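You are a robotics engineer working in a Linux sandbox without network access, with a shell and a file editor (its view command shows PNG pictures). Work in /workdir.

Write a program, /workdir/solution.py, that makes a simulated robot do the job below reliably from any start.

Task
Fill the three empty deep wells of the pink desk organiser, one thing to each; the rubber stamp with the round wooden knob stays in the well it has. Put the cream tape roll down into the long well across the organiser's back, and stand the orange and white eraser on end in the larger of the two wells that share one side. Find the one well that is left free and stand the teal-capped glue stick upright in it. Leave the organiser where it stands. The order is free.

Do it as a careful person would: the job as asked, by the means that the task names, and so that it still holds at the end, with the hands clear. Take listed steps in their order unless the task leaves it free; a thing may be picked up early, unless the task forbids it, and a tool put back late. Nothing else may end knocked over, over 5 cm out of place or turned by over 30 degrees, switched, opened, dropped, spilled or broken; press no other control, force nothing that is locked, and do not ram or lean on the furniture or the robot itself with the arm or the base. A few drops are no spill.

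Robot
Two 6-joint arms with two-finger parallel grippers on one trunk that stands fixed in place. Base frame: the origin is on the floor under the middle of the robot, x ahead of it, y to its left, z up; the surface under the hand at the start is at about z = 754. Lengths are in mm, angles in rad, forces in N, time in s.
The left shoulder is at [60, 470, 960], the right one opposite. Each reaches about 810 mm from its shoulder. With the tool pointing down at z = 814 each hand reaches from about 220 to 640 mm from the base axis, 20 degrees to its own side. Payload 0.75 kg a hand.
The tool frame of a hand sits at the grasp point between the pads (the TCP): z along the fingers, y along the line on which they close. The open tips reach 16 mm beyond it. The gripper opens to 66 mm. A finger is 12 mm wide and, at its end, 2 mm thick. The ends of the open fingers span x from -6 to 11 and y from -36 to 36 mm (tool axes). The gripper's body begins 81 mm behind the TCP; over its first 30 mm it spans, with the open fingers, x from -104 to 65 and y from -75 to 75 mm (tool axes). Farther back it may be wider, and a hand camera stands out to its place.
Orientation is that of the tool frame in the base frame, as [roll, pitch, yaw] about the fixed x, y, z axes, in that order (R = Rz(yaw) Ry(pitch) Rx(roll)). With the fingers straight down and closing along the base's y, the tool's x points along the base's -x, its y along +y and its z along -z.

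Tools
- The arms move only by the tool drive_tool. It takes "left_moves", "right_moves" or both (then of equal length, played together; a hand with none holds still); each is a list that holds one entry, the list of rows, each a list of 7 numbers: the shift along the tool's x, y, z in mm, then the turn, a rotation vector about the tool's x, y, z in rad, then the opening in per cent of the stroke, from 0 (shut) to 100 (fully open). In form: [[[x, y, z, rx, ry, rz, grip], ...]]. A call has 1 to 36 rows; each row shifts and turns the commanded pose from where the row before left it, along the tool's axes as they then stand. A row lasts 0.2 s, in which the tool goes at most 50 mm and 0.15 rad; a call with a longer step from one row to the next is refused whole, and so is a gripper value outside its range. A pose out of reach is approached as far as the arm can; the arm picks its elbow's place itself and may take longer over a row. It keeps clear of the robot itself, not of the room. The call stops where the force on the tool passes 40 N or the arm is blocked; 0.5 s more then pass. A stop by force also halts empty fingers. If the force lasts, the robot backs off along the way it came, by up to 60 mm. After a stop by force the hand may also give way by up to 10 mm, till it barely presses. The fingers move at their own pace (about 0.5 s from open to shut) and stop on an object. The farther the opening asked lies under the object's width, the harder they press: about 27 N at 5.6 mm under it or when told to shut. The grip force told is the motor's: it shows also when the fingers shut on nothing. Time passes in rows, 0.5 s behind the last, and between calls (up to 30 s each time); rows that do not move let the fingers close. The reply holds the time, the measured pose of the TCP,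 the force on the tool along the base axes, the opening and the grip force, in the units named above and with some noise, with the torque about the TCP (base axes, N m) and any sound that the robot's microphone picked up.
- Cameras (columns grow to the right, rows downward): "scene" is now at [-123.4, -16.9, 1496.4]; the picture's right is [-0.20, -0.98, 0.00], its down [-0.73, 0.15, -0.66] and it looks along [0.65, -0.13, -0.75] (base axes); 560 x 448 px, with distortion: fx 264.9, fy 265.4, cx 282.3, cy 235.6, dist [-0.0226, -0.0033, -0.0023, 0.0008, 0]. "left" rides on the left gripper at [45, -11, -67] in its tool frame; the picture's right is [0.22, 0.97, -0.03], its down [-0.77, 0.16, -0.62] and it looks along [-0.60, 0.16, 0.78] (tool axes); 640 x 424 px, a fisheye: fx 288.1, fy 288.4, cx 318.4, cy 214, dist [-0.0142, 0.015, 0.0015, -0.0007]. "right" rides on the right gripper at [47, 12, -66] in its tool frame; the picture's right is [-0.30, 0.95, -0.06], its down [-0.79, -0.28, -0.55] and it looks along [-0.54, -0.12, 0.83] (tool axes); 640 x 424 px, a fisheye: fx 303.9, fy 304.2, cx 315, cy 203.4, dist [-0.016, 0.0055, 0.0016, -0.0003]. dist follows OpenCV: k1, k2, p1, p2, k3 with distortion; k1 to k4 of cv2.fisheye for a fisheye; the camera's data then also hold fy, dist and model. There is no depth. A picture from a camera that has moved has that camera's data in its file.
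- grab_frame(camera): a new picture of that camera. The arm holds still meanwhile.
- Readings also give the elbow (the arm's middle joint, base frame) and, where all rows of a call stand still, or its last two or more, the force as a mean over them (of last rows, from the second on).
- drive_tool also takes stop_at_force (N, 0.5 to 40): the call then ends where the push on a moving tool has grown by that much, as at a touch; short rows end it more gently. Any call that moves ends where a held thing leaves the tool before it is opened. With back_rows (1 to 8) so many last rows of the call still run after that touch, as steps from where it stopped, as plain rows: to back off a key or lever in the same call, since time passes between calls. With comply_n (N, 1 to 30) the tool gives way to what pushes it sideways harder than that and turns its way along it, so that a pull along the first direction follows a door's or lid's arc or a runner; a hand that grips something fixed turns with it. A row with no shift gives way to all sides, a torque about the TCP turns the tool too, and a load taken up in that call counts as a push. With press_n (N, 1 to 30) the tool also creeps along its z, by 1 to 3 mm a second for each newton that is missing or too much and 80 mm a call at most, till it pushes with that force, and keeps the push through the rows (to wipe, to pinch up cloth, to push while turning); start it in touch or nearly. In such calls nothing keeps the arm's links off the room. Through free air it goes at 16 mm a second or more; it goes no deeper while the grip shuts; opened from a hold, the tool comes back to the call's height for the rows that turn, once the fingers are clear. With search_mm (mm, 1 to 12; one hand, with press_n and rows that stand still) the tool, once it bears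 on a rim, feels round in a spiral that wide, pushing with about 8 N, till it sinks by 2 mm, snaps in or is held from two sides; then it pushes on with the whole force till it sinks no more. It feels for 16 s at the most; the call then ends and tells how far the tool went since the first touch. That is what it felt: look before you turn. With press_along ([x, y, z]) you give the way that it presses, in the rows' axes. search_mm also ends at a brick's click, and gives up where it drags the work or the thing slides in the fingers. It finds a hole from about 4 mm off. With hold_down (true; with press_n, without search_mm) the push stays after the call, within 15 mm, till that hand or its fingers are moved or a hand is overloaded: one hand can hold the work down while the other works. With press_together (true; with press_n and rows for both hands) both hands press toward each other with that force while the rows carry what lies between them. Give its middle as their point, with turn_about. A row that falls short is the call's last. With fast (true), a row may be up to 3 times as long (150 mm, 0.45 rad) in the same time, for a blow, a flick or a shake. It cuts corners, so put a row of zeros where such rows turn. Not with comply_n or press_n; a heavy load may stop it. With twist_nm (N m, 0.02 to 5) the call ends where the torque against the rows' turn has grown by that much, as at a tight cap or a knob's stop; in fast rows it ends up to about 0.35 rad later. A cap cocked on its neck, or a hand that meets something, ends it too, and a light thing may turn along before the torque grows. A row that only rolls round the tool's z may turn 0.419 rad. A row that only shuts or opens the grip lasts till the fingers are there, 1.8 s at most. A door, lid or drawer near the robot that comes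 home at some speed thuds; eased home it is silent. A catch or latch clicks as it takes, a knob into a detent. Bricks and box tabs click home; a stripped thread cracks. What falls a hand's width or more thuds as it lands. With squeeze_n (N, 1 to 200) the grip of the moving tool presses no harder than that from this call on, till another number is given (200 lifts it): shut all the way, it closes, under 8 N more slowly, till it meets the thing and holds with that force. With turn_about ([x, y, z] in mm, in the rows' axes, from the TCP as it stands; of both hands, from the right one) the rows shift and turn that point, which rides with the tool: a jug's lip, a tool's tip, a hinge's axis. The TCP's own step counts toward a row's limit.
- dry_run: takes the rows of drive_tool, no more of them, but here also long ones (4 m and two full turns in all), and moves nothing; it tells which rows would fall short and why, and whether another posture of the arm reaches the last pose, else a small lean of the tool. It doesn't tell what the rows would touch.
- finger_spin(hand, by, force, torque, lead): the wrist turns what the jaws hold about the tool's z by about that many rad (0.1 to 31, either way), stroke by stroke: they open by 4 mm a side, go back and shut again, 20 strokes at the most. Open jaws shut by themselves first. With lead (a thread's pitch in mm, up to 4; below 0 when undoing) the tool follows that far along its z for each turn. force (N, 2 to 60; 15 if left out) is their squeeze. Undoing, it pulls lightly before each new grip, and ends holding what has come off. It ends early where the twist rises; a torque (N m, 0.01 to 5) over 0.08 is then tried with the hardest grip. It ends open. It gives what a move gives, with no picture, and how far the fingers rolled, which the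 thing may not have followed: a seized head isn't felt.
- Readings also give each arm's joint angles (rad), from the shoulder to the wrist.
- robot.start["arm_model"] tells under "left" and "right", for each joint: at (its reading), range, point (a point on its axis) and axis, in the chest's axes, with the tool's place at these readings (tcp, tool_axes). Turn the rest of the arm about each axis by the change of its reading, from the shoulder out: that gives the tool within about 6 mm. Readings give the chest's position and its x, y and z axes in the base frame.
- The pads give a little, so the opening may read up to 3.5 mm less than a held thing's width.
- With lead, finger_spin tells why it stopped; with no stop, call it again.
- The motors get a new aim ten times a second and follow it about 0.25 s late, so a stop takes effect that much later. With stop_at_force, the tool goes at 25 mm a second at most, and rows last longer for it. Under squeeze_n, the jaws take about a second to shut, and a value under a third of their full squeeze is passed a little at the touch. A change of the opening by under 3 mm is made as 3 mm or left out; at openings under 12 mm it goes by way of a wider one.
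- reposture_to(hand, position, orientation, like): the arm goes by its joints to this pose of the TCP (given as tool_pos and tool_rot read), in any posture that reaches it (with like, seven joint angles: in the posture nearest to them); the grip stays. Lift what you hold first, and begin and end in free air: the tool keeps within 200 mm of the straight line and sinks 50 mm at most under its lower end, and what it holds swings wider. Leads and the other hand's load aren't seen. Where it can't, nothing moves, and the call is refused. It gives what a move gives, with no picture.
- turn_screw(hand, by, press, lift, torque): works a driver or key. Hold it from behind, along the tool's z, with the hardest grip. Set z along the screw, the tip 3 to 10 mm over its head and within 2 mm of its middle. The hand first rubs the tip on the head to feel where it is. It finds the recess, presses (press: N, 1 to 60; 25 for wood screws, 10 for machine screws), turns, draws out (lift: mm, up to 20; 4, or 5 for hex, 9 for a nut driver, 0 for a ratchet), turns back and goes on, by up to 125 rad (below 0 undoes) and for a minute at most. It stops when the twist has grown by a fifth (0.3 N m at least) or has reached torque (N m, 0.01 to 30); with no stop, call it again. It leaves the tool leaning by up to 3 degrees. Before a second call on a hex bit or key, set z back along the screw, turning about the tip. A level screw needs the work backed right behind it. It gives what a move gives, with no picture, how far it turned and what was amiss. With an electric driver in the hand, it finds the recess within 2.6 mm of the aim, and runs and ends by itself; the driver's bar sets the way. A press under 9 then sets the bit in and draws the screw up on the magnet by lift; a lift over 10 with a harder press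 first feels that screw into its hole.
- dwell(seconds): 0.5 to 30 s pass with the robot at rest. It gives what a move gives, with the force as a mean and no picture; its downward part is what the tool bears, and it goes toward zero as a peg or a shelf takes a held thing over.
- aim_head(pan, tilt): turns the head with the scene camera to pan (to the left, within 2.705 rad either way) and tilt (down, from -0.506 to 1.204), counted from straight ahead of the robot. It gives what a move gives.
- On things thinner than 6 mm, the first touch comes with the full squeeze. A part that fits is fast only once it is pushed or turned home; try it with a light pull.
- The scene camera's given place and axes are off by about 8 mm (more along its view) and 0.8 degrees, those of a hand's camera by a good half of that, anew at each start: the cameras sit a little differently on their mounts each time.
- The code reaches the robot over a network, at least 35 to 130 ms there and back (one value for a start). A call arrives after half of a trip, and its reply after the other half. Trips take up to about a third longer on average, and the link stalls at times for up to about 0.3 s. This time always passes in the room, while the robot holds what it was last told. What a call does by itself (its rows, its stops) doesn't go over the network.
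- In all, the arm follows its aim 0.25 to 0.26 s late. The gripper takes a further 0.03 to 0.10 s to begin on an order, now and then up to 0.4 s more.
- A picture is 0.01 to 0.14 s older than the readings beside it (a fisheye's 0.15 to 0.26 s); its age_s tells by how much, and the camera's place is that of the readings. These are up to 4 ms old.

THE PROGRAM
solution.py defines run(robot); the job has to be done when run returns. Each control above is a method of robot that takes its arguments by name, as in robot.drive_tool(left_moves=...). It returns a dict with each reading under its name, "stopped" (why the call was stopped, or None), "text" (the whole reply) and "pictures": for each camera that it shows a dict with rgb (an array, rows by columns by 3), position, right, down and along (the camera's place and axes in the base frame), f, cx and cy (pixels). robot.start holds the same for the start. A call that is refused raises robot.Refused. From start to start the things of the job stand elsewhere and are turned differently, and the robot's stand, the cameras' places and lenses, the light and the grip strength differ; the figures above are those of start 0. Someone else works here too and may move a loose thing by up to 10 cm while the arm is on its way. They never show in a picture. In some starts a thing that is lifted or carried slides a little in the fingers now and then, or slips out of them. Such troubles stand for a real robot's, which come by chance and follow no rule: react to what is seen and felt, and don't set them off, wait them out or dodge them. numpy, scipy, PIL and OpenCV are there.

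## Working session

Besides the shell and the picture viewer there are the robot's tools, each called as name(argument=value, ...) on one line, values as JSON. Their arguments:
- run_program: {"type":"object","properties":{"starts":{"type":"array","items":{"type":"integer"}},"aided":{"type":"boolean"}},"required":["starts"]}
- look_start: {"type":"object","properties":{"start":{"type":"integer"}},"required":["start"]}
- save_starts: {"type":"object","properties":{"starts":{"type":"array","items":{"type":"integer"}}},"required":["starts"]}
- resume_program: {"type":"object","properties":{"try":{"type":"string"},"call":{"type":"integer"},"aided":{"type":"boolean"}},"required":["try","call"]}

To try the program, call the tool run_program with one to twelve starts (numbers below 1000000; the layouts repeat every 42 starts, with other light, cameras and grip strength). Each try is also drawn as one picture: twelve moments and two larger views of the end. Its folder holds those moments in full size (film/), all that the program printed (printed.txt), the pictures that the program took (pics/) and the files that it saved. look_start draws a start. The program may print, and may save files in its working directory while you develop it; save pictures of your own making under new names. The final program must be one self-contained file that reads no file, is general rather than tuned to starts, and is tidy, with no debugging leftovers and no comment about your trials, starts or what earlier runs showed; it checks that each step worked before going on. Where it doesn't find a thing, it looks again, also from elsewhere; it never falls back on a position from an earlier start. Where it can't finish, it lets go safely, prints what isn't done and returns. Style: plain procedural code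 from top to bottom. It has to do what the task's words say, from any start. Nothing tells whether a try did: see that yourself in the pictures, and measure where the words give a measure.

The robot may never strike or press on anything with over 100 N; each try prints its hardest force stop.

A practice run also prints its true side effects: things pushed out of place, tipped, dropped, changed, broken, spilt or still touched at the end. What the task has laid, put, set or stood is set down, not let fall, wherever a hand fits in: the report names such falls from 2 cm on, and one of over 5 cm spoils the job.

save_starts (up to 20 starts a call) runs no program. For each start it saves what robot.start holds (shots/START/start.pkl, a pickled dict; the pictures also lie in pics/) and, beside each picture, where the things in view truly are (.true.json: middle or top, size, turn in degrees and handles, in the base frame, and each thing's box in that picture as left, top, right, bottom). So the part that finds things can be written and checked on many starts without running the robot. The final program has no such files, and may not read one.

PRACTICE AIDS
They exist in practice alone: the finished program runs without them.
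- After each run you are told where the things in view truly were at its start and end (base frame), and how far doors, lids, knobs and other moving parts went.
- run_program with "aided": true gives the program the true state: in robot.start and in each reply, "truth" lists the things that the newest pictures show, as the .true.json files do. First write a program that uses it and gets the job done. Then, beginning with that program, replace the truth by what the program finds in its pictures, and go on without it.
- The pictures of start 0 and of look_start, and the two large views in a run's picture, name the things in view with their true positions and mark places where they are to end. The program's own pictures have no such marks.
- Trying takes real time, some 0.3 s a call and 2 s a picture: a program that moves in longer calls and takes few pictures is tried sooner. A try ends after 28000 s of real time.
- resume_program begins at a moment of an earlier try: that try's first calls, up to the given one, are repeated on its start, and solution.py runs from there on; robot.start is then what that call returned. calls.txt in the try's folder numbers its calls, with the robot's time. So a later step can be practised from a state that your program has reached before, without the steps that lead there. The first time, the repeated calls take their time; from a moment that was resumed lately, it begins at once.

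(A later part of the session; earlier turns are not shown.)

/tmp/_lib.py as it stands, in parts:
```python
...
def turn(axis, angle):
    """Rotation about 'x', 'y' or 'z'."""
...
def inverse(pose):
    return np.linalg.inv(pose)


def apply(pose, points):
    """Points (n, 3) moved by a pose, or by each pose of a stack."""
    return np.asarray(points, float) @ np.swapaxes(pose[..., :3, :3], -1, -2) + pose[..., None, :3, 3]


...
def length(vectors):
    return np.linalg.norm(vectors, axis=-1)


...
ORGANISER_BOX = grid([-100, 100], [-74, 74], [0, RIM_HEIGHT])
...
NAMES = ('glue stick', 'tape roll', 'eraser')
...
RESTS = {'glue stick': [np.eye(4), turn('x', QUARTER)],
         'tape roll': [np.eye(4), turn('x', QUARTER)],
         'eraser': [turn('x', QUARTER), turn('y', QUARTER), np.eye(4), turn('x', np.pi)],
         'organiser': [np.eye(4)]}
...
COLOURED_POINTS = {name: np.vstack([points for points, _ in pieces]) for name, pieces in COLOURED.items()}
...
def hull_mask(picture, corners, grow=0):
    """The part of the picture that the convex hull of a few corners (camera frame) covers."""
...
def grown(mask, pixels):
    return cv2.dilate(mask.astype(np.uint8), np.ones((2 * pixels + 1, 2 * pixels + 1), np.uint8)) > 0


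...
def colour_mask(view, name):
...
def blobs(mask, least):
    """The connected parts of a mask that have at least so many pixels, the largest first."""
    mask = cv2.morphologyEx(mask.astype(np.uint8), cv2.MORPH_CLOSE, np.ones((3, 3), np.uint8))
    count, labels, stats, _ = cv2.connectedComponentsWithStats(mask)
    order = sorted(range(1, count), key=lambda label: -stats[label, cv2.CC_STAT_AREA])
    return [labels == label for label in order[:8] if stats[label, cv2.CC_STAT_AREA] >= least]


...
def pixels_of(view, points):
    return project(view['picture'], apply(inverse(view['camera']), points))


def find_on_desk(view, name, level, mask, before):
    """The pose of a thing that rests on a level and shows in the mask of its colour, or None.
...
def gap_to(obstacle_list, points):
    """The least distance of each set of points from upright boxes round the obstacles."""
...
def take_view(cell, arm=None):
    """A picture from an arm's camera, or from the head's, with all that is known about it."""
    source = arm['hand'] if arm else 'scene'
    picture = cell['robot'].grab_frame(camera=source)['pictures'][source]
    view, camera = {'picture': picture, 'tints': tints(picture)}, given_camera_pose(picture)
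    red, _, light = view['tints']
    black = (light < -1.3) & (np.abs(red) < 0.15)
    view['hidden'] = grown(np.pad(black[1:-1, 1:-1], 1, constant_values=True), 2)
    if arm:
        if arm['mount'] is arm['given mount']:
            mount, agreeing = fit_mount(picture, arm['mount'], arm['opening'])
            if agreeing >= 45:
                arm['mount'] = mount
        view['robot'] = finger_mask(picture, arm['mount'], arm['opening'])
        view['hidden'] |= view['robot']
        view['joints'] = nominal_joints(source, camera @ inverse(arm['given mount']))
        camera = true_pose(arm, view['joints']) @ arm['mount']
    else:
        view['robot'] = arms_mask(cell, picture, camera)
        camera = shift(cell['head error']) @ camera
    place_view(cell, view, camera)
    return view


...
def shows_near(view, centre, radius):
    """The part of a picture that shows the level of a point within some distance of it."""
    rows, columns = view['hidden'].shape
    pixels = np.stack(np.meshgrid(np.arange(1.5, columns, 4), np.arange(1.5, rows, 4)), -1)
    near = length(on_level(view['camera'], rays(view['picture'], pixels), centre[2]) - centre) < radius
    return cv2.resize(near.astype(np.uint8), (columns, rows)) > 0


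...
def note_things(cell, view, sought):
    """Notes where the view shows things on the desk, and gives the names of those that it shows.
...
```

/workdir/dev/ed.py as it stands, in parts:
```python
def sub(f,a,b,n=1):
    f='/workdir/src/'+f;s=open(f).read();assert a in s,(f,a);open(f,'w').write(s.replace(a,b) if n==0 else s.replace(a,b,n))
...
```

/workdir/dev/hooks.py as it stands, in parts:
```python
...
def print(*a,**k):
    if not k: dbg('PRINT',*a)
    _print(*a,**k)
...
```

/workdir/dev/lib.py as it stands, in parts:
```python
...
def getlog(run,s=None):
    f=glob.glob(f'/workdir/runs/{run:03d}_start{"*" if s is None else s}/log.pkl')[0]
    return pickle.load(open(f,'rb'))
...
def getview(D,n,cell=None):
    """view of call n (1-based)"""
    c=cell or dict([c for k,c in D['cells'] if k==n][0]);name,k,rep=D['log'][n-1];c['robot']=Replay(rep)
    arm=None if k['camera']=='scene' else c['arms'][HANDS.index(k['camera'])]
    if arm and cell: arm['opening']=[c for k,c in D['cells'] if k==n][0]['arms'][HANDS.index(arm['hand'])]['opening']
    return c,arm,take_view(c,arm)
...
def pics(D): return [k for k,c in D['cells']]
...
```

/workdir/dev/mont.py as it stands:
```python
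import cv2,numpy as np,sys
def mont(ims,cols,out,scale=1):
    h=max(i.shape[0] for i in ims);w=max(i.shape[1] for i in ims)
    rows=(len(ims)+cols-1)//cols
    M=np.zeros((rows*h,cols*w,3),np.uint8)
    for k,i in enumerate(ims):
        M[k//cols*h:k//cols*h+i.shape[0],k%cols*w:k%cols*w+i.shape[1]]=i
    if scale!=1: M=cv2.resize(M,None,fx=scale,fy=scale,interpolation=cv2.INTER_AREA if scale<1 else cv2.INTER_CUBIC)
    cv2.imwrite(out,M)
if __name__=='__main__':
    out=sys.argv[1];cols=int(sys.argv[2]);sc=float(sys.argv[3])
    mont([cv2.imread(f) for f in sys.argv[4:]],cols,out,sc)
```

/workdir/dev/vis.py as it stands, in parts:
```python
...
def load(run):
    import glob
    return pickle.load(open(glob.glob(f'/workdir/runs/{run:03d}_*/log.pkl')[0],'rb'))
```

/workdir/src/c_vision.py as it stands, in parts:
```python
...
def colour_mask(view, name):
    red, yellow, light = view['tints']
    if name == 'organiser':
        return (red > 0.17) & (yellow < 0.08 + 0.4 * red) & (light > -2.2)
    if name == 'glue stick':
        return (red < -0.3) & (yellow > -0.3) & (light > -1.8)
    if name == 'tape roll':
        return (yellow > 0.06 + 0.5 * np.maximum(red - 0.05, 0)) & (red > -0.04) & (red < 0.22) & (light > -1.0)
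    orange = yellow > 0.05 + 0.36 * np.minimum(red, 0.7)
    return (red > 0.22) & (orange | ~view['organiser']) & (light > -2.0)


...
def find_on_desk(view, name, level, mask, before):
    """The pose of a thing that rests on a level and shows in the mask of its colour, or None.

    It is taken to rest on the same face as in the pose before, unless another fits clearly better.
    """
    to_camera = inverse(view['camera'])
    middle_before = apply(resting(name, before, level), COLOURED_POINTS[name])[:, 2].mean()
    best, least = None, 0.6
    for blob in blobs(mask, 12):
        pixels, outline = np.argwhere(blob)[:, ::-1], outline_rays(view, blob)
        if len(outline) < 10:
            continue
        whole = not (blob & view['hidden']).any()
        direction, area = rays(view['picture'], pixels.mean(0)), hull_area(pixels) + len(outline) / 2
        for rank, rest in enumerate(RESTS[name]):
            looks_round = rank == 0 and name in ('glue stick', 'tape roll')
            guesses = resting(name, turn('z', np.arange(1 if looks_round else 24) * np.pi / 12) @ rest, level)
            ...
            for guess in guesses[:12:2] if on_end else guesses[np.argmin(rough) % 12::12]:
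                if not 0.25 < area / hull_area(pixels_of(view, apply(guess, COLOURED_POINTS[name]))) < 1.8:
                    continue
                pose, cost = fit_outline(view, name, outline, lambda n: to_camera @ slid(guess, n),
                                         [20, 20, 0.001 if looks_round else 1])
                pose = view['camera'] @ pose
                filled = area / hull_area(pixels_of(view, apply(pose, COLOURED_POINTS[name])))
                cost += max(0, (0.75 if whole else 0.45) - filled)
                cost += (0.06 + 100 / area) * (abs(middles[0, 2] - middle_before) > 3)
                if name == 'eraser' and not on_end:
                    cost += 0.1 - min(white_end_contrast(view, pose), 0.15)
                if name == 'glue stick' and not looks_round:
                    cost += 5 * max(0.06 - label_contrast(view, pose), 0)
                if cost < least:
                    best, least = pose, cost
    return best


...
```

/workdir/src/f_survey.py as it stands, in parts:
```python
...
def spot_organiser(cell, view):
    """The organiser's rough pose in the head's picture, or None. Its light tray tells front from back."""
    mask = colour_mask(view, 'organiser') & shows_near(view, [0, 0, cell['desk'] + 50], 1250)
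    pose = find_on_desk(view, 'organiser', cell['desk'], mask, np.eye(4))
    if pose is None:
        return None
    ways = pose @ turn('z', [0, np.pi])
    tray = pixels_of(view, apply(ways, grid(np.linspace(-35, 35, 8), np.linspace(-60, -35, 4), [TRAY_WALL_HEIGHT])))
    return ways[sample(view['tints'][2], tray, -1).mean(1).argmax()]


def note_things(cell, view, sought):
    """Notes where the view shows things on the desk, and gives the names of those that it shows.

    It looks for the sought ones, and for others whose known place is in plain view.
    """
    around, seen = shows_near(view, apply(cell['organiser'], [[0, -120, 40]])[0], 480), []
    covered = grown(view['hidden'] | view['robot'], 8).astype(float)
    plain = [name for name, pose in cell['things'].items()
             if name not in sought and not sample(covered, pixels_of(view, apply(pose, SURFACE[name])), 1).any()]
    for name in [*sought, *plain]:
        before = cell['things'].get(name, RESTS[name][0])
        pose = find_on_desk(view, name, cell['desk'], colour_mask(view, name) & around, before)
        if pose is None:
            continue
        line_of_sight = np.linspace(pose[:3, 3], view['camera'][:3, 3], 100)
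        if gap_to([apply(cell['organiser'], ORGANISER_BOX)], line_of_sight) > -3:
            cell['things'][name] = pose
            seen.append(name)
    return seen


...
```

```bash
cd /workdir && cat src/g_plan.py; cat dev/seen.py dev/lib.py dev/ed.py dev/hooks.py
```

```text
# ------------------------------------------------------------------ choosing how to take and put

def pinches(roll, height, bite):
    """Tool poses, at every pitch, whose fingertips reach by the bite past a point on a thing's axis."""
    return (shift([0, 0, height]) @ turn('z', roll) @ turn('y', np.radians(np.arange(90, 271, 5)))
            @ shift([-TIP_X, 0, bite - TIP_Z]))


# The tool's poses in each thing's frame, and the turns that leave the thing's shape as it is.
GRASPS = {'glue stick': pinches(0, 34, 3),
          'tape roll': np.vstack([turn('x', QUARTER) @ pinches(0, 19, 3)[6:31:2], pinches(0, 0, 3)]),
          'eraser': np.vstack([pinches(0, 24, 2), pinches(QUARTER, 22, 0)])}
ROLLS = turn('z', np.arange(24) * np.pi / 12)
ALIKE = {'glue stick': ROLLS,
         'tape roll': np.vstack([ROLLS, ROLLS @ turn('x', np.pi)]),
         'eraser': np.vstack([ROLLS[::12], ROLLS[::12] @ turn('x', np.pi)])}
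STANDING = {'glue stick': np.eye(4), 'tape roll': turn('x', QUARTER), 'eraser': np.eye(4)}
WELL_SPREAD = {'glue stick': (8, 3, 0.3, 0, 0), 'tape roll': (70, 12, 0.35, 0.6, 0.4), 'eraser': (9, 11, QUARTER, 0, 0)}
RIM_GAP = {'glue stick': 3.5, 'tape roll': 2.0, 'eraser': 1.2}
DROP_WEIGHT = {'glue stick': 1.2, 'tape roll': 1.0, 'eraser': 2.3}
SKEWS = turn('z', [0, -0.12, 0.12, -0.24, 0.24])
OPEN_TO_TAKE, OPEN_TO_RELEASE = 20.0, 3.5
LIFT, ENTRY_GAP, REGRASP_COST = 35.0, 12.0, 14.0


def backed_off(tool):
    return raised(tool, 15) @ shift([0, 0, -35])


def crowding(gaps):
    return np.where(gaps > 4, 0.03 * np.maximum(25 - gaps, 0) ** 2, np.inf)


def desk_costs(cell, arm, name, poses, grasps):
    """The cost of having the thing in each grasp at each pose on the desk, by pose, like turn and grasp."""
    tools = poses[:, None, None] @ ALIKE[name][:, None] @ grasps
    costs = np.full(tools.shape[:3], np.inf)
    good = (np.abs(tools[..., 2, 1]) < 0.25) & (tools[..., 2, 2] < -0.45)
    joints = joints_for(arm, np.stack([tools[good], backed_off(tools[good]), raised(tools[good], LIFT)], 1))
    over_desk = (tools[good][:, 2, :3] @ BODY.T).min(1) + tools[good][:, 2, 3] - cell['desk']
    cost = strain(joints).max(1) + crowding(1.5 * over_desk - 4) + 2 * (1 + tools[good][:, 2, 2])
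    cost += 400 * tools[good][:, 2, 1] ** 2
    fingers = finger_points(min(grasp_width(name, grasps[-1]) + OPEN_TO_TAKE, STROKE))
    near = np.isfinite(cost)
    cost[near] += crowding(arm_gap(arm, joints[near, :2], fingers, standing_obstacles(cell, name)).min(1))
    costs[good] = cost
    return costs


def least_rise(name, points):
    """By how much each set of points (organiser's frame) has to rise to keep off the rims."""
    x, y, z = np.moveaxis(points.astype(np.float32), -1, 0)
    rim = np.where((np.abs(x) < 43) & (y < 40), TRAY_WALL_HEIGHT, RIM_HEIGHT) + RIM_GAP[name]
    return np.maximum(((wall_gap(name, x, y) < RIM_GAP[name]) * (rim - z)).max(-1), 0.5)


def well_costs(cell, arm, name, grasp, choices):
    """The cost of each choice of a pose in the well, and the tool's lowest pose over it.

    A choice is a shift in x and y, a turn, a tilt, a spin and the number of a like turn. The
    fingers taper, so the rims may keep them from taking the thing all the way to the floor.
    """
    x, y, yaw, tilt, spin, like = choices.T
    poses = (shift(np.c_[x, y, 0 * x] + [*WELL[name].mean(0), 0]) @ turn('z', yaw) @ turn('x', tilt)
             @ STANDING[name] @ ALIKE[name][like.astype(int)] @ turn('z', spin))
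    costs, tools = np.full(len(choices), np.inf), poses @ grasp
    good = np.flatnonzero(tools[:, 2, 2] < -0.5)
    poses = resting(name, poses[good], WELL_FLOOR)
    gaps = wall_gap(name, *apply(poses, SURFACE[name]).T[:2]).min(0)
    entries = joints_for(arm, cell['organiser'] @ raised(poses @ grasp, RIM_HEIGHT - WELL_FLOOR + ENTRY_GAP))
    kept = np.flatnonzero((gaps > 3) & (joint_room(entries) > 0))[:300]
    if not len(kept):
        return costs, tools
    good, lowest = good[kept], poses[kept] @ grasp
    fingers = finger_points(grasp_width(name, grasp), 2)
    drops = least_rise(name, apply(lowest, np.vstack([fingers, BODY[BODY[:, 2] > -115] + [0, 0, 4]])))
    tools[good] = cell['organiser'] @ raised(lowest, drops)
    joints = joints_for(arm, tools[good])
    around = [desk_slab(cell)] + [apply(cell[part], DIVIDER) for part in ('divider',) if part in cell]
    costs[good] = (DROP_WEIGHT[name] * np.interp(drops, [0, 18, 42, 48, 100], [0, 16, 50, 70, 400])
                   + 1.5 * np.maximum(6.5 - gaps[kept], 0) + (name != 'tape roll') * 0.5 * np.hypot(x, y)[good]
                   + strain(entries[kept]) + strain(joints) + crowding(arm_gap(arm, joints, fingers[-12:], around)))
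    return costs, tools


def way_into_well(cell, arm, name, grasp, rounds):
    """The least cost that a search finds for putting the thing into its well in this grasp, and the tool's pose."""
    chance, spread = np.random.default_rng(0), np.array([*WELL_SPREAD[name], 0])
    choices = chance.uniform(-spread, spread, (1200 * rounds, 6))
    choices[:, 5] = chance.integers(len(ALIKE[name]), size=len(choices))
    for count in range(rounds):
        costs, tools = well_costs(cell, arm, name, grasp, choices)
        if not np.isfinite(costs.min()):
            break
        best = choices[np.argsort(costs)[:10]]
        choices = np.vstack([best, np.tile(best, (24, 1)) + chance.normal(0, spread / (4 + 2 * count), (240, 6))])
    return costs.min(), tools[costs.argmin()]


def free_spots(cell, name):
    """Poses on plain, free desk at which the thing could be put down to take it another way."""
    plain = cv2.erode((cell['map'] > 0.45).astype(np.uint8), np.ones((37, 37), np.uint8))
    places = grid(np.arange(-160, 321, 40), np.arange(-320, 1, 40), [0])
    cells = np.searchsorted(MAP_AXIS, places[:, :2])
    places = apply(cell['map frame'], places[plain[cells[:, 0], cells[:, 1]] > 0])
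    room = gap_to(standing_obstacles(cell, name), places[:, None])
    places = places[room > 55][::1 + (room > 55).sum() // 45]
    rests = RESTS[name][:3] if name != 'glue stick' else RESTS[name][:1]
    turns = np.vstack([turn('z', np.arange(12 if rest[2, 2] < 0.5 or name == 'eraser' else 1) * np.pi / 12) @ rest
                       for rest in rests])
    return resting(name, (shift(places)[:, None] @ turns).reshape(-1, 4, 4), cell['desk'])


def costs_to_go(cell, name):
    """What it costs to finish from each grasp of each arm, and from each free spot, with regrasps if need be."""
    if name not in cell['well costs']:
        cell['well costs'][name] = np.array([[way_into_well(cell, arm, name, grasp, 4)[0] for grasp in GRASPS[name]]
                                             for arm in cell['arms']])
    spots, from_grasp = free_spots(cell, name), cell['well costs'][name]
    handling = np.stack([desk_costs(cell, arm, name, spots, GRASPS[name]).min(1) + arm['handicap']
                         for arm in cell['arms']], 1)
    for _ in range(2):
        from_spot = (handling + from_grasp).min((1, 2)) + REGRASP_COST
        from_grasp = np.minimum(from_grasp, (handling + from_spot[:, None, None]).min(0, initial=np.inf))
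    return from_grasp, spots, from_spot


def choose_take(cell, name):
    """The arm that should take the thing as it lies, the tool's pose at it, and the grasp once it is held.

    The two differ where the tool has to come at a skew, which goes when the fingers close.
    """
    pose = cell['things'][name]
    skewed = resting(name, pose @ SKEWS, apply(pose, SURFACE[name])[:, 2].min())
    costs = np.array([desk_costs(cell, arm, name, skewed, GRASPS[name]) + arm['handicap'] + to_go
                      for arm, to_go in zip(cell['arms'], costs_to_go(cell, name)[0])])
    if not np.isfinite(costs.min()):
        del cell['things'][name]
        raise RuntimeError('no hand can bring the %s to its well' % name)
    arm, skew, like, grasp = np.unravel_index(costs.argmin(), costs.shape)
    grasp = ALIKE[name][like] @ GRASPS[name][grasp]
    return cell['arms'][arm], inverse(pose) @ skewed[skew] @ grasp, grasp


def choose_spot(cell, arm):
    """The cost of going on by way of the desk, and the pose in which to put the held thing down."""
    name = arm['holds']
    _, spots, from_spot = costs_to_go(cell, name)
    costs = desk_costs(cell, arm, name, spots, inverse(arm['held at'])[None])[..., 0] + from_spot[:, None]
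    spot, like = np.unravel_index(costs.argmin(), costs.shape)
    return costs.min(), spots[spot] @ ALIKE[name][like]


from lib import *
"""seen.py g|t|e run:start n ... : zoom on detection"""
name=[k for k in NAMES if k[0]==sys.argv[1]][0];ims=[]
for a in sys.argv[2:]:
    if ':' in a: r,s=a.split(':');D=getlog(int(r),s);continue
    n=int(a);c,arm,v=getview(D,n);p=v['picture'];B=c['things'].get(name)
    ok=note_things(c,v,[name]);P=inverse(v['camera'])@c['things'][name];print(n,ok,to_vector(c['things'][name]).round(1))
    u,w=project(p,P[:3,3]).astype(int);R=int(55*300/length(P[:3,3]));k=280/(2*R)
    M=np.array([[k,0,-k*(u-R)],[0,k,-k*(w-R)]]);g=min(2,150/np.percentile(p['rgb'],80))
    im=cv2.warpAffine(np.clip(p['rgb'][...,::-1]*g,0,255).astype(np.uint8),M,(280,280));m=cv2.warpAffine(np.dstack([v['hidden'],colour_mask(v,name),colour_mask(v,name)]).astype(np.uint8)*160,M,(280,280),flags=0)
    for I in (im,m):
        for x,y in project(p,apply(P,edge_points(name,P)[0])): cv2.circle(I,(int(k*(x-u+R)),int(k*(y-w+R))),1,(0,255,0),-1)
    cv2.putText(im,s+' '+a,(5,20),0,.6,(0,255,255),2);ims+=[im,m]
mont(ims,6 if len(ims)>4 else 4,'/tmp/m.png',.8)
import glob,pickle,sys,time
_src=''.join(open(f).read() for f in sorted(glob.glob('/workdir/src/[a-y]_*.py')))
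open('/tmp/_lib.py','w').write(_src);exec(compile(_src,'/tmp/_lib.py','exec'))
np.set_printoptions(suppress=True,linewidth=200)
from tr import truth,start,starts,org_pose
from mont import mont
from vis import draw
def getlog(run,s=None):
    f=glob.glob(f'/workdir/runs/{run:03d}_start{"*" if s is None else s}/log.pkl')[0]
    return pickle.load(open(f,'rb'))
class Replay:
    def __init__(s,rep): s.rep=rep
    def __getattr__(s,n): return lambda **k:s.rep
def getview(D,n,cell=None):
    """view of call n (1-based)"""
    c=cell or dict([c for k,c in D['cells'] if k==n][0]);name,k,rep=D['log'][n-1];c['robot']=Replay(rep)
    arm=None if k['camera']=='scene' else c['arms'][HANDS.index(k['camera'])]
    if arm and cell: arm['opening']=[c for k,c in D['cells'] if k==n][0]['arms'][HANDS.index(arm['hand'])]['opening']
    return c,arm,take_view(c,arm)
def pic(D,n): return D['log'][n-1][2]['pictures'][D['log'][n-1][1]['camera']]
def pics(D): return [k for k,c in D['cells']]
def cmds(D):
    """per drive call: n, hand, command joints, read joints, reply"""
    P={h:read_pose(D['start'],h) for h in HANDS};out=[]
    for n,(name,k,rep) in enumerate(D['log'],1):
        if name!='drive_tool': continue
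        h='left' if 'left_moves' in k else 'right';Q=[nominal_joints(h,P[h])]
        for row in k[h+'_moves'][0]: P[h]=P[h]@from_vector(row[:6]);Q.append(nominal_joints(h,P[h]))
        out.append((n,h,np.array(Q),nominal_joints(h,read_pose(rep,h)),rep))
        if rep['stopped']: P[h]=read_pose(rep,h)
    return out
def trace(r,s,a,b):
    for n,h,Q,q,rep in cmds(getlog(r,s)):
        if a<=n<=b: print(n,h,len(Q)-1,'q',q.round(3),'lag',((q-Q[-1])*1000).round(0),'F',rep[h+'_force'],rep['stopped'] or '')
def sub(f,a,b,n=1):
    f='/workdir/src/'+f;s=open(f).read();assert a in s,(f,a);open(f,'w').write(s.replace(a,b) if n==0 else s.replace(a,b,n))
def put(f,name,code):
    """replace a top-level function"""
    import re
    f='/workdir/src/'+f;s=open(f).read();a=s.index('def '+name+'(');m=re.search(r'\n\n\n',s[a:]);b=a+m.end() if m else len(s)
    open(f,'w').write(s[:a]+(code.strip('\n')+'\n\n\n' if code else '')+s[b:])


# ---- development hooks
import pickle as _pk, time as _time, traceback as _tb
_LOG=[];_D={'cell':None,'truth':{}};_F=open('debug.txt','w')
np.set_printoptions(suppress=True,linewidth=220,precision=1)
def dbg(*a): print('[%d]'%len(_LOG),*a,file=_F,flush=True)
class _Rob:
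    def __init__(s,r): s.r=r;s.start=r.start;s.Refused=r.Refused
    def __getattr__(s,n):
        def f(**k):
            rep=getattr(s.r,n)(**k);_LOG.append((n,k,rep))
            for t in rep.get('truth') or []: _D['truth'][t['name']]=t
            if rep.get('stopped'): dbg('STOPPED',rep['stopped'][:150])
            return rep
        return f
def _wrap(name,after):
    g=globals()
    if name not in g: return
    f=g[name]
    def w(*a,**k):
        n=len(_LOG);t=_time.process_time();r=f(*a,**k)
        try: after(r,len(_LOG)-n,_time.process_time()-t,*a,**k)
        except Exception: dbg('hook',_tb.format_exc())
        return r
    g[name]=w
def _snap(cell): return _pk.loads(_pk.dumps({k:v for k,v in cell.items() if k not in('robot',)}))
_CELLS=[]
def _rel(name):
    T=_D['truth'];o=T['desk organiser'];cell=_D['cell']
    return (cell['things'][name][:3,3]-cell['organiser'][:3,3])-(np.array(T[name]['centre'])-o['centre']+[0,0,50])
def _a_glide(r,n,t,cell,arm,pose,*a,**k):
    e=to_vector(inverse(pose)@true_pose(arm,arm['joints']));dbg('glide',arm['hand'],'calls',n,'err',pose[:3,:3]@e[:3],e[3:]*1000,'F',_LOG[-1][2].get(arm['hand']+'_force'),'z %.1f push %.1f'%(pose[2,3]-cell['desk'],_D.get('push',0)))
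_wrap('glide_till_touch',_a_glide)
def _a_settle(r,n,t,cell,arm,joints,tol,slack):
    _D['push']=length(tip_offsets(arm,arm['joints']+tension(arm)-slack))
    if not r: dbg('HELD BACK')
_wrap('settle',_a_settle)
def _a_note(r,n,t,cell,view,names):
    for name in names:
        if name not in r: dbg('not seen',name);continue
        P=cell['things'][name]
        dbg('seen',name,P[:3,3],'up',P[2,:3],'yaw %.0f'%np.degrees(np.arctan2(P[1,0],P[0,0])),'vs truth',_rel(name) if name in _D['truth'] and 'desk organiser' in _D['truth'] else '','%.1fs'%t)
_wrap('note_things',_a_note)
def _a_cal(r,n,t,cell,arm):
    E=np.array([to_vector(inverse(true_pose(arm,j))@cell['organiser']@inverse(arm['mount']@s)) for j,s in arm['sightings']])
    dbg('calibrated',arm['hand'],'calls',n,'res mm',length(E[:,:3]),'mrad',length(E[:,3:])*1000,'err',arm['errors']*([1000]*6+[1]*3),'mount',(arm['mount']-arm['given mount'])[:3,3],'%.1fs'%t)
_wrap('calibrate',_a_cal)
def _a_div(r,n,t,cell,views):
    if 'divider' in cell: v=to_vector(inverse(cell['organiser'])@cell['divider']);dbg('divider',v[:2],np.degrees(v[5]).round(1))
    else: dbg('NO DIVIDER')
_wrap('note_divider',_a_div)
def _a_view(r,n,t,cell,arm=None):
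    _D['cell']=cell;c=_snap({k:v for k,v in cell.items() if k!='map'});_CELLS.append((len(_LOG),c))
_wrap('take_view',_a_view)
_wrap('free_path',lambda r,n,t,*a:dbg('path','NONE' if r is None else '','%.1fs'%t) if t>1.5 or r is None else 0)
_wrap('track',lambda r,n,t,view,name,f,sp:dbg('track','desk' if len(sp)==4 else 'wide' if sp[0]>3 else 'tight',r[0]*np.where(np.array(sp)<.5,57.3,1),'%.2f sum %.0f'%(r[1].mean(),(r[1]-.3).sum())))
_lean=lambda T:int(round(np.degrees(np.arccos(np.clip(-T[2,2],-1,1)))*(1 if T[2,0]>0 else -1)))
_wrap('choose_take',lambda r,n,t,cell,name:dbg('plan take',name,r[0]['hand'],'lean',_lean(cell['things'][name]@r[1]),'%.1fs'%t))
def _a_way(r,n,t,cell,arm,name,g,rounds):
    if rounds<6: return
    if not np.isfinite(r[0]): return dbg('no way in')
    P=r[1]@arm['held at'];dbg('way in',name,'cost %.0f lean'%r[0],_lean(r[1]),'drop %.0f'%(apply(P,SURFACE[arm['holds']])[:,2].min()-cell['desk']-4),'at',(inverse(cell['organiser'])@P)[:3,3])
_wrap('way_into_well',_a_way)
_wrap('choose_spot',lambda r,n,t,cell,arm:dbg('spot cost %.0f'%r[0],r[1][:3,3],'lean',_lean(r[1]@inverse(arm['held at']))))
_wrap('note_organiser',lambda r,n,t,*a:dbg('organiser off',r and round(r,1)))
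_wrap('area_in_well',lambda r,n,t,c,v,name:dbg('area',name,round(r)))
_print=print
def print(*a,**k):
    if not k: dbg('PRINT',*a)
    _print(*a,**k)
_wrap('set_opening',lambda r,n,t,cell,arm,o:dbg('opening %.1f ->'%o,arm['opening'],_LOG[-1][2].get(arm['hand']+'_grasp_force'),[l for l in _LOG[-1][2]['text'].split('\n') if 'sound' in l or 'heard' in l]))
_run=run
def run(robot):
    try: _run(_Rob(robot))
    except Exception: dbg(_tb.format_exc());print(_tb.format_exc()[-80:])
    dbg('cpu',_time.process_time())
    _pk.dump({'log':_LOG,'cells':_CELLS,'cell':_snap(_D['cell']),'start':robot.start},open('log.pkl','wb'))
```

```bash
cd /workdir/dev && export OMP_NUM_THREADS=1 && python3 seen.py e 15:30 149 && cat judge.py && sed -n '/^\[13[0-9]\]/,/^\[16[0-9]\]/p' ../runs/015_start30/debug.txt | cut -c1-200
```

```text
149 [] [282.7 -23.8 772.1  -0.   -0.    0.5]
from lib import *
import re
for f in sorted(sum([glob.glob(f'/workdir/runs/{int(r):03d}_*/log.pkl') for r in sys.argv[1:]],[])):
    D=pickle.load(open(f,'rb'));T={};o0=None
    for a,k,r in D['log']:
        for t in r.get('truth') or []:
            T[t['name']]=t
            if t['name']=='desk organiser' and o0 is None: o0=t
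    txt=open(f.replace('log.pkl','debug.txt')).read()
    out=f[14:-8].ljust(14)
    if o0:
        o=T['desk organiser'];O=shift(np.array(o['centre'])-[0,0,50])@turn('z',np.radians(o['yaw']));out+=' org %.0f'%length(np.array(o['centre'])-o0['centre'])
        for name in NAMES:
            t=T[name];p=apply(inverse(O),[t['centre']])[0];ok=wall_gap(name,p[0],p[1])>0 and p[2]<56 and (name[0]=='t' or abs(t.get('tilt',0)%180-(90 if name[0]=='e' else 0))<15)
            out+=' | %s %s z%.0f tilt %s'%(name[0],'ok' if ok else 'BAD',p[2],t.get('tilt'))
    print(out,'| drops',[(re.findall(r'way in %s.*drop (\d+)'%n,txt) or ['-'])[-1] for n in NAMES],'takes',txt.count('opening 0.0'),'area',re.findall(r'area .* (\d+)',txt),'None'*txt.count('off None'),'cpu',txt.split()[-1][:4])
[131] glide right calls 3 err [-0.4 -1.2 -1.8] [ 0.6 -7.8  2.5] F [7.8, 10.2, -8.1] z 37.3 push 5.9
[132] glide right calls 1 err [-0.2  0.8  1.1] [ 1.6 -1.7 -3.5] F [12.1, 17.2, -7.7] z 20.9 push 1.4
[133] track desk [ 0.5 -0.5  0.5  0.2] 0.69 sum 35
[134] opening 0.0 -> 21.1 20.0 []
[135] glide right calls 1 err [0.8 1.7 0.2] [ 0.3 -2.4 -0.2] F [0.0, -0.3, -9.3] z 57.0 push 1.9
[136] track tight [-0.4  0.3 -0.2 -0.   0.2  0. ] 0.70 sum 26
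[136] track wide [-12.5   0.3  -3.1   0.3  13.2  -0.4] 0.55 sum 6
[136] spot cost 22 [281.6 -25.  772.1] lean 55
[136] way in eraser cost 488 lean 55 drop 70 at [-68.6  -7.2 104.6]
[138] track tight [-0.4 -0.2 -0.   0.1  0.2  0.1] 0.71 sum 25
[138] track wide [-1.5 -0.   1.4 -0.   0.7  0. ] 0.71 sum 25
[139] glide right calls 1 err [-0.6  0.4 -0. ] [-1.  1.  1.] F [-8.4, -7.9, 6.0] z 70.4 push 0.7
[140] glide right calls 1 err [0.3 0.5 2. ] [-0.8  4.2 -0.3] F [-9.2, -7.0, 9.3] z 58.9 push 2.2
[141] opening 25.5 -> 25.1 0.1 []
[142] opening 42.0 -> 42.2 0.1 []
[143] glide right calls 1 err [-1.8 -1.2 -3.3] [ 5.5 -6.4  4.7] F [9.4, 9.3, -9.3] z 95.5 push 4.2
[144] opening 66.0 -> 66.0 0.0 []
[146] seen eraser [282.7 -23.8 772.1] up [ 0. -0.  1.] yaw 30 vs truth [-1.9  1.6  0. ] 0.4s
[146] plan take eraser left lean 0 1.2s
[149] not seen eraser
[149] PRINT Setback: the eraser is not where it was.
[151] organiser off 0.9
[151] area eraser 0
[153] organiser off 0.4
[153] area eraser 0
[155] organiser off 0.3
[155] area eraser 0
[157] not seen eraser
[159] not seen eraser
[161] not seen eraser
```

View /tmp/m.png

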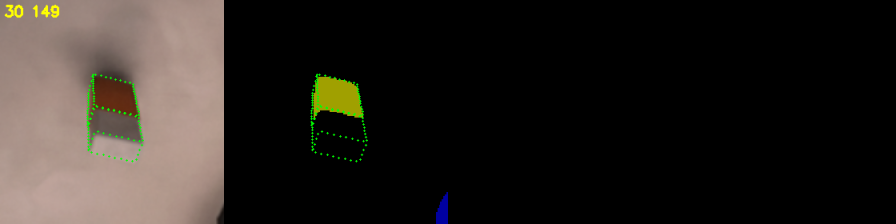

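```bash
cd /workdir/dev && export OMP_NUM_THREADS=1 && cat > /tmp/t.py <<'E'
from lib import *
import lib
D=getlog(15,30)
for n in (149,157,159,161):
    c,arm,v=getview(D,n)
    name='eraser'
    around=shows_near(v, apply(c['organiser'], [[0, -120, 40]])[0], 480)
    m=colour_mask(v,name)
    print(n,m.sum(),(m&around).sum(),[(b.sum(),np.argwhere(b).mean(0).round()) for b in blobs(m&around,12)])
    f=lib.fit_outline
    def g(*a):
        r=f(*a);print('   fit',(v['camera']@r[0])[:3,3].round(1),round(r[1],2));return r
    lib.fit_outline=g
    p=find_on_desk(v,name,c['desk'],m&around,c['things'].get(name,RESTS[name][0]))
    lib.fit_outline=f
    print(p if p is None else p[:3,3], v['camera'][:3,3])
E
PYTHONPATH=. python3 /tmp/t.py 2>&1 | cut -c1-300 | head -70
```

```text
Traceback (most recent call last):
  File "/tmp/t.py", line 1, in <module>
    from lib import *
  File "/workdir/dev/lib.py", line 3, in <module>
    open('/tmp/_lib.py','w').write(_src);exec(compile(_src,'/tmp/_lib.py','exec'))
                                         ~~~~^^^^^^^^^^^^^^^^^^^^^^^^^^^^^^^^^^^^^
  File "/tmp/_lib.py", line 7, in <module>
    import cv2
ModuleNotFoundError: No module named 'cv2'
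```

```bash
cd /workdir/dev && export OMP_NUM_THREADS=1 && cp /tmp/t.py t1.py && python3 t1.py 2>&1 | cut -c1-300 | head -70
```

```text
149 12028 12028 [(np.int64(10377), array([173., 557.])), (np.int64(870), array([255., 418.])), (np.int64(722), array([112., 341.])), (np.int64(223), array([296., 481.])), (np.int64(69), array([191., 474.])), (np.int64(47), array([163., 459.]))]
   fit [471.8 -82.2 772.1] 0.07
   fit [474.1 -77.6 772.1] 0.07
   fit [473.4 -79.1 772.1] 0.59
   fit [471.8 -82.2 772.1] 0.07
   fit [471.8 -82.2 772.1] 0.07
   fit [443.2 -68.2 772.1] 0.07
   fit [445.8 -63.7 772.1] 0.07
   fit [444.7 -65.1 772.1] 0.64
   fit [443.2 -68.2 772.1] 0.07
   fit [443.2 -68.2 772.1] 0.07
   fit [443.2 -68.2 772.1] 0.07
   fit [299.3 -33.8 746.9] 0.59
   fit [282.8 -22.2 746.9] 0.45
   fit [291.5 -16.3 752.1] 0.65
   fit [274.7 -29.3 752.1] 0.65
   fit [283.4 -24.4 772.1] 0.06
   fit [283.4 -24.4 772.1] 0.06
   fit [283.4 -24.4 772.1] 0.06
   fit [283.2 -23.3 772.1] 0.45
   fit [283.2 -23.3 772.1] 0.45
   fit [283.4 -24.4 772.1] 0.06
   fit [276.5 -17.3 772.1] 0.44
   fit [274.6 -18.5 772.1] 0.31
   fit [274.6 -18.5 772.1] 0.31
   fit [277.5 -20.1 772.1] 0.49
   fit [277.5 -20.  772.1] 0.49
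   fit [276.6 -17.3 772.1] 0.44
[471.83737168 -82.22145918 772.0597082 ] [205.38579855  41.97084714 958.49010325]
157 1401 1401 [(np.int64(619), array([219., 336.])), (np.int64(572), array([206., 294.])), (np.int64(263), array([243., 292.])), (np.int64(44), array([284., 327.])), (np.int64(14), array([226., 296.]))]
   fit [301.7 -21.7 746.9] 0.22
   fit [280.3 -22.4 746.9] 0.22
   fit [295.8 -17.  752.1] 0.15
   fit [277.1 -27.4 752.1] 0.15
   fit [288.  -21.8 772.1] 0.08
   fit [287.9 -21.8 772.1] 0.08
   fit [287.  -24.1 772.1] 0.18
   fit [286.9 -23.9 772.1] 0.18
   fit [286.4 -23.  772.1] 0.23
   fit [289.  -23.8 772.1] 0.34
   fit [276.9 -20.8 772.1] 0.07
   fit [276.9 -20.9 772.1] 0.07
   fit [275.9 -23.4 772.1] 0.16
   fit [276.  -23.2 772.1] 0.16
   fit [275.2 -22.2 772.1] 0.25
   fit [278.3 -23.  772.1] 0.34
None [-104.09634307   10.09297731 1491.7       ]
159 11976 11976 [(np.int64(5928), array([344., 429.])), (np.int64(2610), array([295., 325.])), (np.int64(2473), array([358., 340.])), (np.int64(802), array([327., 478.])), (np.int64(152), array([136., 351.])), (np.int64(46), array([303., 470.])), (np.int64(12), array([286., 403.])), (np.int64(12), a
   fit [510.  153.9 772.1] 0.67
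   fit [489.2 143.1 772.1] 0.7
   fit [489.2 143.3 772.1] 0.71
   fit [505.7 152.6 772.1] 0.74
   fit [288.3 -34.8 746.9] 0.68
   fit [278.9 -16.1 746.9] 0.69
   fit [273.3 -20.2 752.1] 0.6
   fit [290.8 -31.7 752.1] 0.6
   fit [282.  -23.4 772.1] 0.07
   fit [282.  -23.4 772.1] 0.07
   fit [275.5 -21.2 772.1] 0.29
   fit [275.5 -21.2 772.1] 0.29
   fit [275.5 -21.3 772.1] 0.29
   fit [282.  -23.4 772.1] 0.07
   fit [281.1 -26.2 772.1] 0.06
   fit [281.1 -26.2 772.1] 0.06
   fit [274.5 -24.1 772.1] 0.25
   fit [274.5 -24.1 772.1] 0.25
   fit [274.5 -24.1 772.1] 0.25
   fit [281.1 -26.2 772.1] 0.06
   fit [485.1 161.7 752.1] 0.36
   fit [474.1 143.3 752.1] 0.36
```

```bash
cd /workdir/dev && export OMP_NUM_THREADS=1 && cat > t2.py <<'E'
from lib import *
D=getlog(15,30);ims=[]
for n in (149,157,159,161):
    c,arm,v=getview(D,n);m=colour_mask(v,'eraser')
    im=v['picture']['rgb'][...,::-1].copy();ims.append(cv2.resize(im,(640,424)))
    im=im.copy();im[m]=(0,255,255);ims.append(cv2.resize(im,(640,424)))
mont(ims,4,'/tmp/m.png',.55)
E
python3 t2.py
```

```text
(no output)
```

View /tmp/m.png

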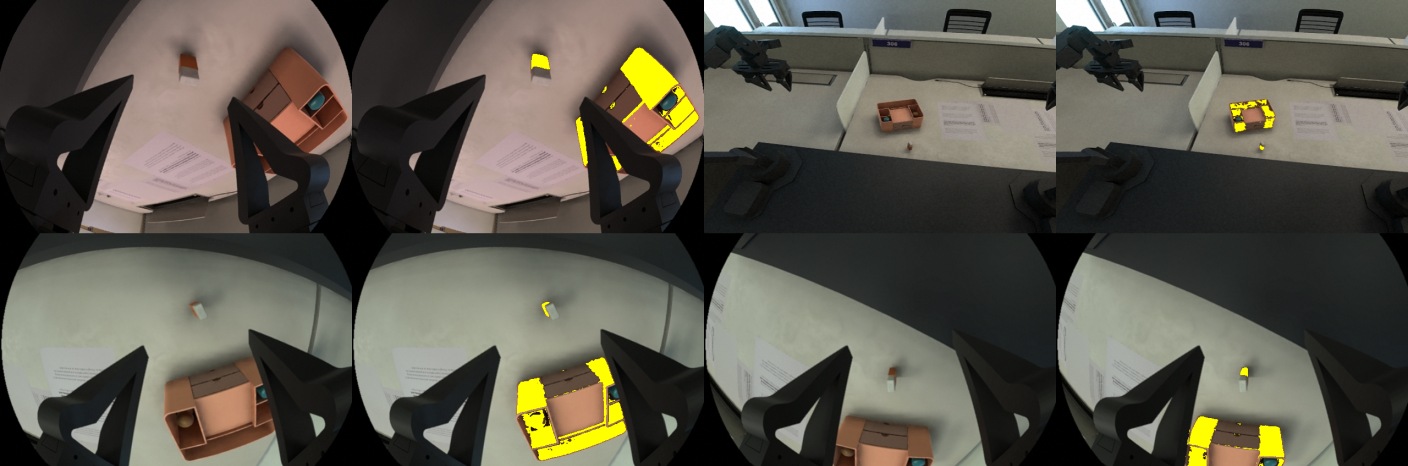

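```bash
cd /workdir/dev && export OMP_NUM_THREADS=1 && cat > t2.py <<'E'
from lib import *
import re
for f in sorted(glob.glob('/workdir/runs/01[45]_*/log.pkl')):
    D=pickle.load(open(f,'rb'));txt=open(f.replace('log.pkl','debug.txt')).read()
    ns=[int(n) for n in re.findall(r'\[(\d+)\] seen eraser',txt)]
    out=[]
    for n in sorted(set(ns))[-3:]:
        if D['log'][n-1][0]!='grab_frame' or D['log'][n-1][1]['camera']=='scene': continue
        c,arm,v=getview(D,n)
        if 'eraser' not in note_things(c,v,['eraser']): continue
        red,yellow,light=v['tints'];ex=yellow-0.36*np.minimum(red,.7)
        o=v['organiser']&(red>0.22)&(light>-2)
        e=hull_mask(v['picture'],apply(inverse(v['camera'])@c['things']['eraser'],COLOURED_POINTS['eraser']))&(red>0.22)
        e=~grown(~e,2)
        if o.sum()>500 and e.sum()>20: out.append('%s o %s e %s'%(arm['hand'][0],np.percentile(ex[o],[50,80,95]).round(2),np.percentile(ex[e],[5,50]).round(2)))
    print(f[14:-8],' | '.join(out))
E
python3 t2.py
```

```text
014_start10 r o [-0.    0.01  0.01] e [0.42 0.59] | l o [0.04 0.07 0.09] e [0.39 0.46]
014_start11 r o [-0.05 -0.04  0.08] e [0.15 0.26] | l o [-0.03 -0.    0.04] e [0.2  0.32] | l o [-0.03  0.01  0.03] e [0.23 0.41]
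014_start13 r o [-0.04 -0.02  0.01] e [0.06 0.17] | l o [-0.04 -0.02  0.  ] e [0.05 0.16]
014_start14 l o [-0.06 -0.05 -0.03] e [0.54 0.64] | l o [-0.04 -0.02  0.  ] e [0.33 0.45]
014_start15 r o [-0.09 -0.07 -0.06] e [-0.02  0.02] | l o [-0.06 -0.03 -0.02] e [0.19 0.31]
014_start16 l o [-0.04 -0.02 -0.01] e [0.23 0.42]
014_start17 r o [0.03 0.07 0.1 ] e [0.47 0.58] | l o [0.05 0.08 0.09] e [0.15 0.25] | l o [0.04 0.07 0.08] e [0.27 0.42]
014_start19 r o [-0.01 -0.    0.01] e [0.21 0.31] | l o [0.03 0.06 0.07] e [0.28 0.35]
014_start7 l o [0.03 0.05 0.07] e [0.12 0.28] | l o [0.07 0.09 0.1 ] e [0.18 0.3 ]
014_start9 r o [-0.06 -0.04 -0.01] e [0.17 0.28] | l o [-0.03 -0.    0.03] e [0.18 0.29]
015_start20 l o [-0.01  0.01  0.02] e [0.12 0.3 ] | r o [-0.02  0.    0.02] e [0.16 0.33] | l o [-0.02  0.01  0.04] e [0.53 0.64]
015_start21 l o [-0.02  0.02  0.05] e [0.4  0.51] | r o [-0.03 -0.02 -0.01] e [0.31 0.42] | l o [-0.    0.04  0.05] e [0.19 0.25]
015_start25 l o [-0.06 -0.04 -0.01] e [0.13 0.17] | l o [-0.05 -0.04 -0.02] e [0.04 0.11]
015_start28 r o [-0.05 -0.05 -0.04] e [0.15 0.27] | l o [-0.05 -0.02  0.  ] e [0.18 0.34]
015_start30 r o [0.05 0.09 0.13] e [0.41 0.56] | r o [0.04 0.09 0.11] e [0.26 0.41] | l o [0.05 0.11 0.13] e [0.24 0.34]
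015_start31 r o [0.11 0.13 0.15] e [0.57 0.76] | l o [0.03 0.05 0.07] e [0.08 0.16]
015_start32 l o [0.02 0.08 0.1 ] e [0.05 0.07] | l o [0.03 0.08 0.13] e [0.3  0.54] | l o [0.03 0.08 0.09] e [0.23 0.28]
015_start33 l o [0.06 0.11 0.15] e [0.18 0.3 ] | l o [0.11 0.13 0.17] e [0.26 0.46]
015_start34 l o [-0.08 -0.06 -0.04] e [0.03 0.04] | l o [-0.08 -0.06 -0.05] e [0.07 0.19]
015_start35 r o [0.01 0.03 0.14] e [0.28 0.37] | l o [-0.02  0.02  0.05] e [0.42 0.51] | l o [0.01 0.03 0.04] e [0.12 0.25]
015_start36 r o [-0.04 -0.03 -0.02] e [0.23 0.25] | r o [-0.03 -0.02 -0.01] e [0.56 0.84] | l o [0.   0.02 0.04] e [0.23 0.41]
015_start37 l o [-0.1  -0.09 -0.08] e [0.06 0.1 ] | l o [-0.11 -0.1  -0.08] e [0.13 0.24]
```

```bash
cd /workdir/dev && export OMP_NUM_THREADS=1 && cat > e1.py <<'E'
from ed import *
sub('c_vision.py','''    orange = yellow > 0.05 + 0.36 * np.minimum(red, 0.7)
    return (red > 0.22) & (orange | ~view['organiser']) & (light > -2.0)
''','''    reddish, orange = (red > 0.22) & (light > -2.0), yellow - 0.36 * np.minimum(red, 0.7)
    pink = reddish & view['organiser']
    if pink.any():
        pink &= orange < np.median(orange[pink]) + 0.09
    return reddish & ~pink
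''')
sub('c_vision.py','''    """The pose of a thing that rests on a level and shows in the mask of its colour, or None.

    It is taken to rest on the same face as in the pose before, unless another fits clearly better.
''','''    """The poses, the likeliest first, of a thing that rests on a level and shows in the mask of its colour.

    It is taken to rest on the same face as in the pose before, unless another fits clearly better.
''')
sub('c_vision.py','''    best, least = None, 0.6
''','''    found = []
''')
sub('c_vision.py','''                cost += (0.06 + 100 / area) * (abs(middles[0, 2] - middle_before) > 3)
''','')
sub('c_vision.py','''                if cost < least:
                    best, least = pose, cost
    return best
''','''                tipped = abs(middles[0, 2] - middle_before) > 3
                if cost < (0.45 if tipped else 0.6):
                    found.append((cost + tipped * (0.06 + 100 / area), pose))
    return [pose for _, pose in sorted(found, key=lambda entry: entry[0])]
''')
sub('f_survey.py','''    pose = find_on_desk(view, 'organiser', cell['desk'], mask, np.eye(4))
    if pose is None:
        return None
    ways = pose @ turn('z', [0, np.pi])
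''','''    poses = find_on_desk(view, 'organiser', cell['desk'], mask, np.eye(4))
    if not poses:
        return None
    ways = poses[0] @ turn('z', [0, np.pi])
''')
sub('f_survey.py','''        pose = find_on_desk(view, name, cell['desk'], colour_mask(view, name) & around, before)
        if pose is None:
            continue
        line_of_sight = np.linspace(pose[:3, 3], view['camera'][:3, 3], 100)
        if gap_to([apply(cell['organiser'], ORGANISER_BOX)], line_of_sight) > -3:
            cell['things'][name] = pose
            seen.append(name)
''','''        for pose in find_on_desk(view, name, cell['desk'], colour_mask(view, name) & around, before):
            line_of_sight = np.linspace(pose[:3, 3], view['camera'][:3, 3], 100)
            if gap_to([apply(cell['organiser'], ORGANISER_BOX)], line_of_sight) > -3:
                cell['things'][name] = pose
                seen.append(name)
                break
''')
E
python3 e1.py; cat > fp.py <<'E'
from lib import *
"""fp.py step runs: false positives of the finder on logged views"""
import re
step=int(sys.argv[1])
for f in sorted(sum([glob.glob(f'/workdir/runs/{int(r):03d}_*/log.pkl') for r in sys.argv[2:]],[])):
    D=pickle.load(open(f,'rb'));T={};TT={}
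    for n,(a,k,r) in enumerate(D['log'],1):
        for t in r.get('truth') or []: T[t['name']]=t
        TT[n]=dict(T)
    cnt=0;good=0
    for n in pics(D):
        cam=D['log'][n-1][1]['camera']
        if cam!='scene' and pics(D).index(n)%step: continue
        c,arm,v=getview(D,n)
        if 'organiser' not in c or arm and (arm['holds'] or arm['opening']<60) : continue
        c['things']={};cnt+=1
        for name in note_things(c,v,NAMES):
            P=c['things'][name];e=length(P[:3,3]-TT[n][name]['centre'])
            if e>35: print('  ',f[14:-8],n,cam,name,'off %.0f'%e,(inverse(c['organiser'])@P)[:3,3].round(),P[2,:3].round(1))
            else: good+=1
    print(f[14:-8],cnt,good,flush=True)
E
(python3 fp.py 2 14 > /tmp/a.txt & python3 fp.py 2 15 > /tmp/b.txt; wait); cat /tmp/a.txt /tmp/b.txt
```

```text
   014_start10 51 scene glue stick off 67 [  34. -176.   48.] [0. 0. 1.]
   014_start10 93 scene glue stick off 60 [  40. -198.   48.] [0. 0. 1.]
014_start10 22 46
   014_start11 113 right glue stick off 83 [-149.  -34.   12.] [-0.  1.  0.]
014_start11 14 20
014_start13 13 15
   014_start14 139 left glue stick off 55 [-54. -99.  12.] [0. 1. 0.]
014_start14 12 17
   014_start15 48 left glue stick off 47 [-69. -79.  12.] [0. 1. 0.]
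014_start15 13 12
   014_start16 49 left glue stick off 54 [-83. -82.  12.] [0. 1. 0.]
014_start16 16 15
   014_start17 172 left glue stick off 60 [-60. -96.  12.] [-0.  1.  0.]
014_start17 16 25
014_start19 15 15
014_start7 15 14
   014_start9 120 right glue stick off 70 [-123.  -21.   12.] [-0.  1.  0.]
014_start9 15 17
   015_start20 121 right tape roll off 528 [456. 218.   8.] [ 0. -0.  1.]
015_start20 15 21
015_start21 12 20
   015_start25 142 left glue stick off 59 [-74. -89.  12.] [-0.  1.  0.]
015_start25 13 15
   015_start28 116 left tape roll off 525 [ 530. -183.    8.] [-0. -0.  1.]
015_start28 14 19
   015_start30 174 left tape roll off 530 [501.  99.   8.] [-0. -0.  1.]
015_start30 22 24
015_start31 15 19
   015_start32 17 left glue stick off 67 [ -65. -294.   12.] [-0.  1.  0.]
015_start32 17 18
015_start33 14 22
015_start34 22 26
   015_start35 111 right eraser off 293 [110. 146.  31.] [ 0. -0.  1.]
015_start35 18 22
   015_start36 123 right tape roll off 262 [ 206. -117.   25.] [0. 1. 0.]
   015_start36 147 scene tape roll off 359 [ 153. -277.    8.] [-0.  0.  1.]
015_start36 20 21
015_start37 16 18
```

```bash
cd /workdir/dev && export OMP_NUM_THREADS=1 && cat > t2.py <<'E'
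from lib import *
ims=[]
for r,s,n,k in [(14,10,51,'g'),(15,20,121,'t'),(15,28,116,'t'),(15,30,174,'t'),(15,32,17,'g'),(15,35,111,'e'),(15,36,123,'t'),(15,36,147,'t')]:
    D=getlog(r,s);name=[x for x in NAMES if x[0]==k][0]
    c,arm,v=getview(D,n);m=colour_mask(v,name);c['things']={};note_things(c,v,[name])
    im=v['picture']['rgb'][...,::-1].copy()
    im[grown(m,1)&~m]=(0,255,255)
    u,w=pixels_of(v,c['things'][name][None,:3,3])[0].astype(int);cv2.circle(im,(int(u),int(w)),30,(0,0,255),2)
    ims.append(cv2.resize(im,(640,424)))
mont(ims,3,'/tmp/m.png',.75)
E
python3 t2.py
```

```text
(no output)
```

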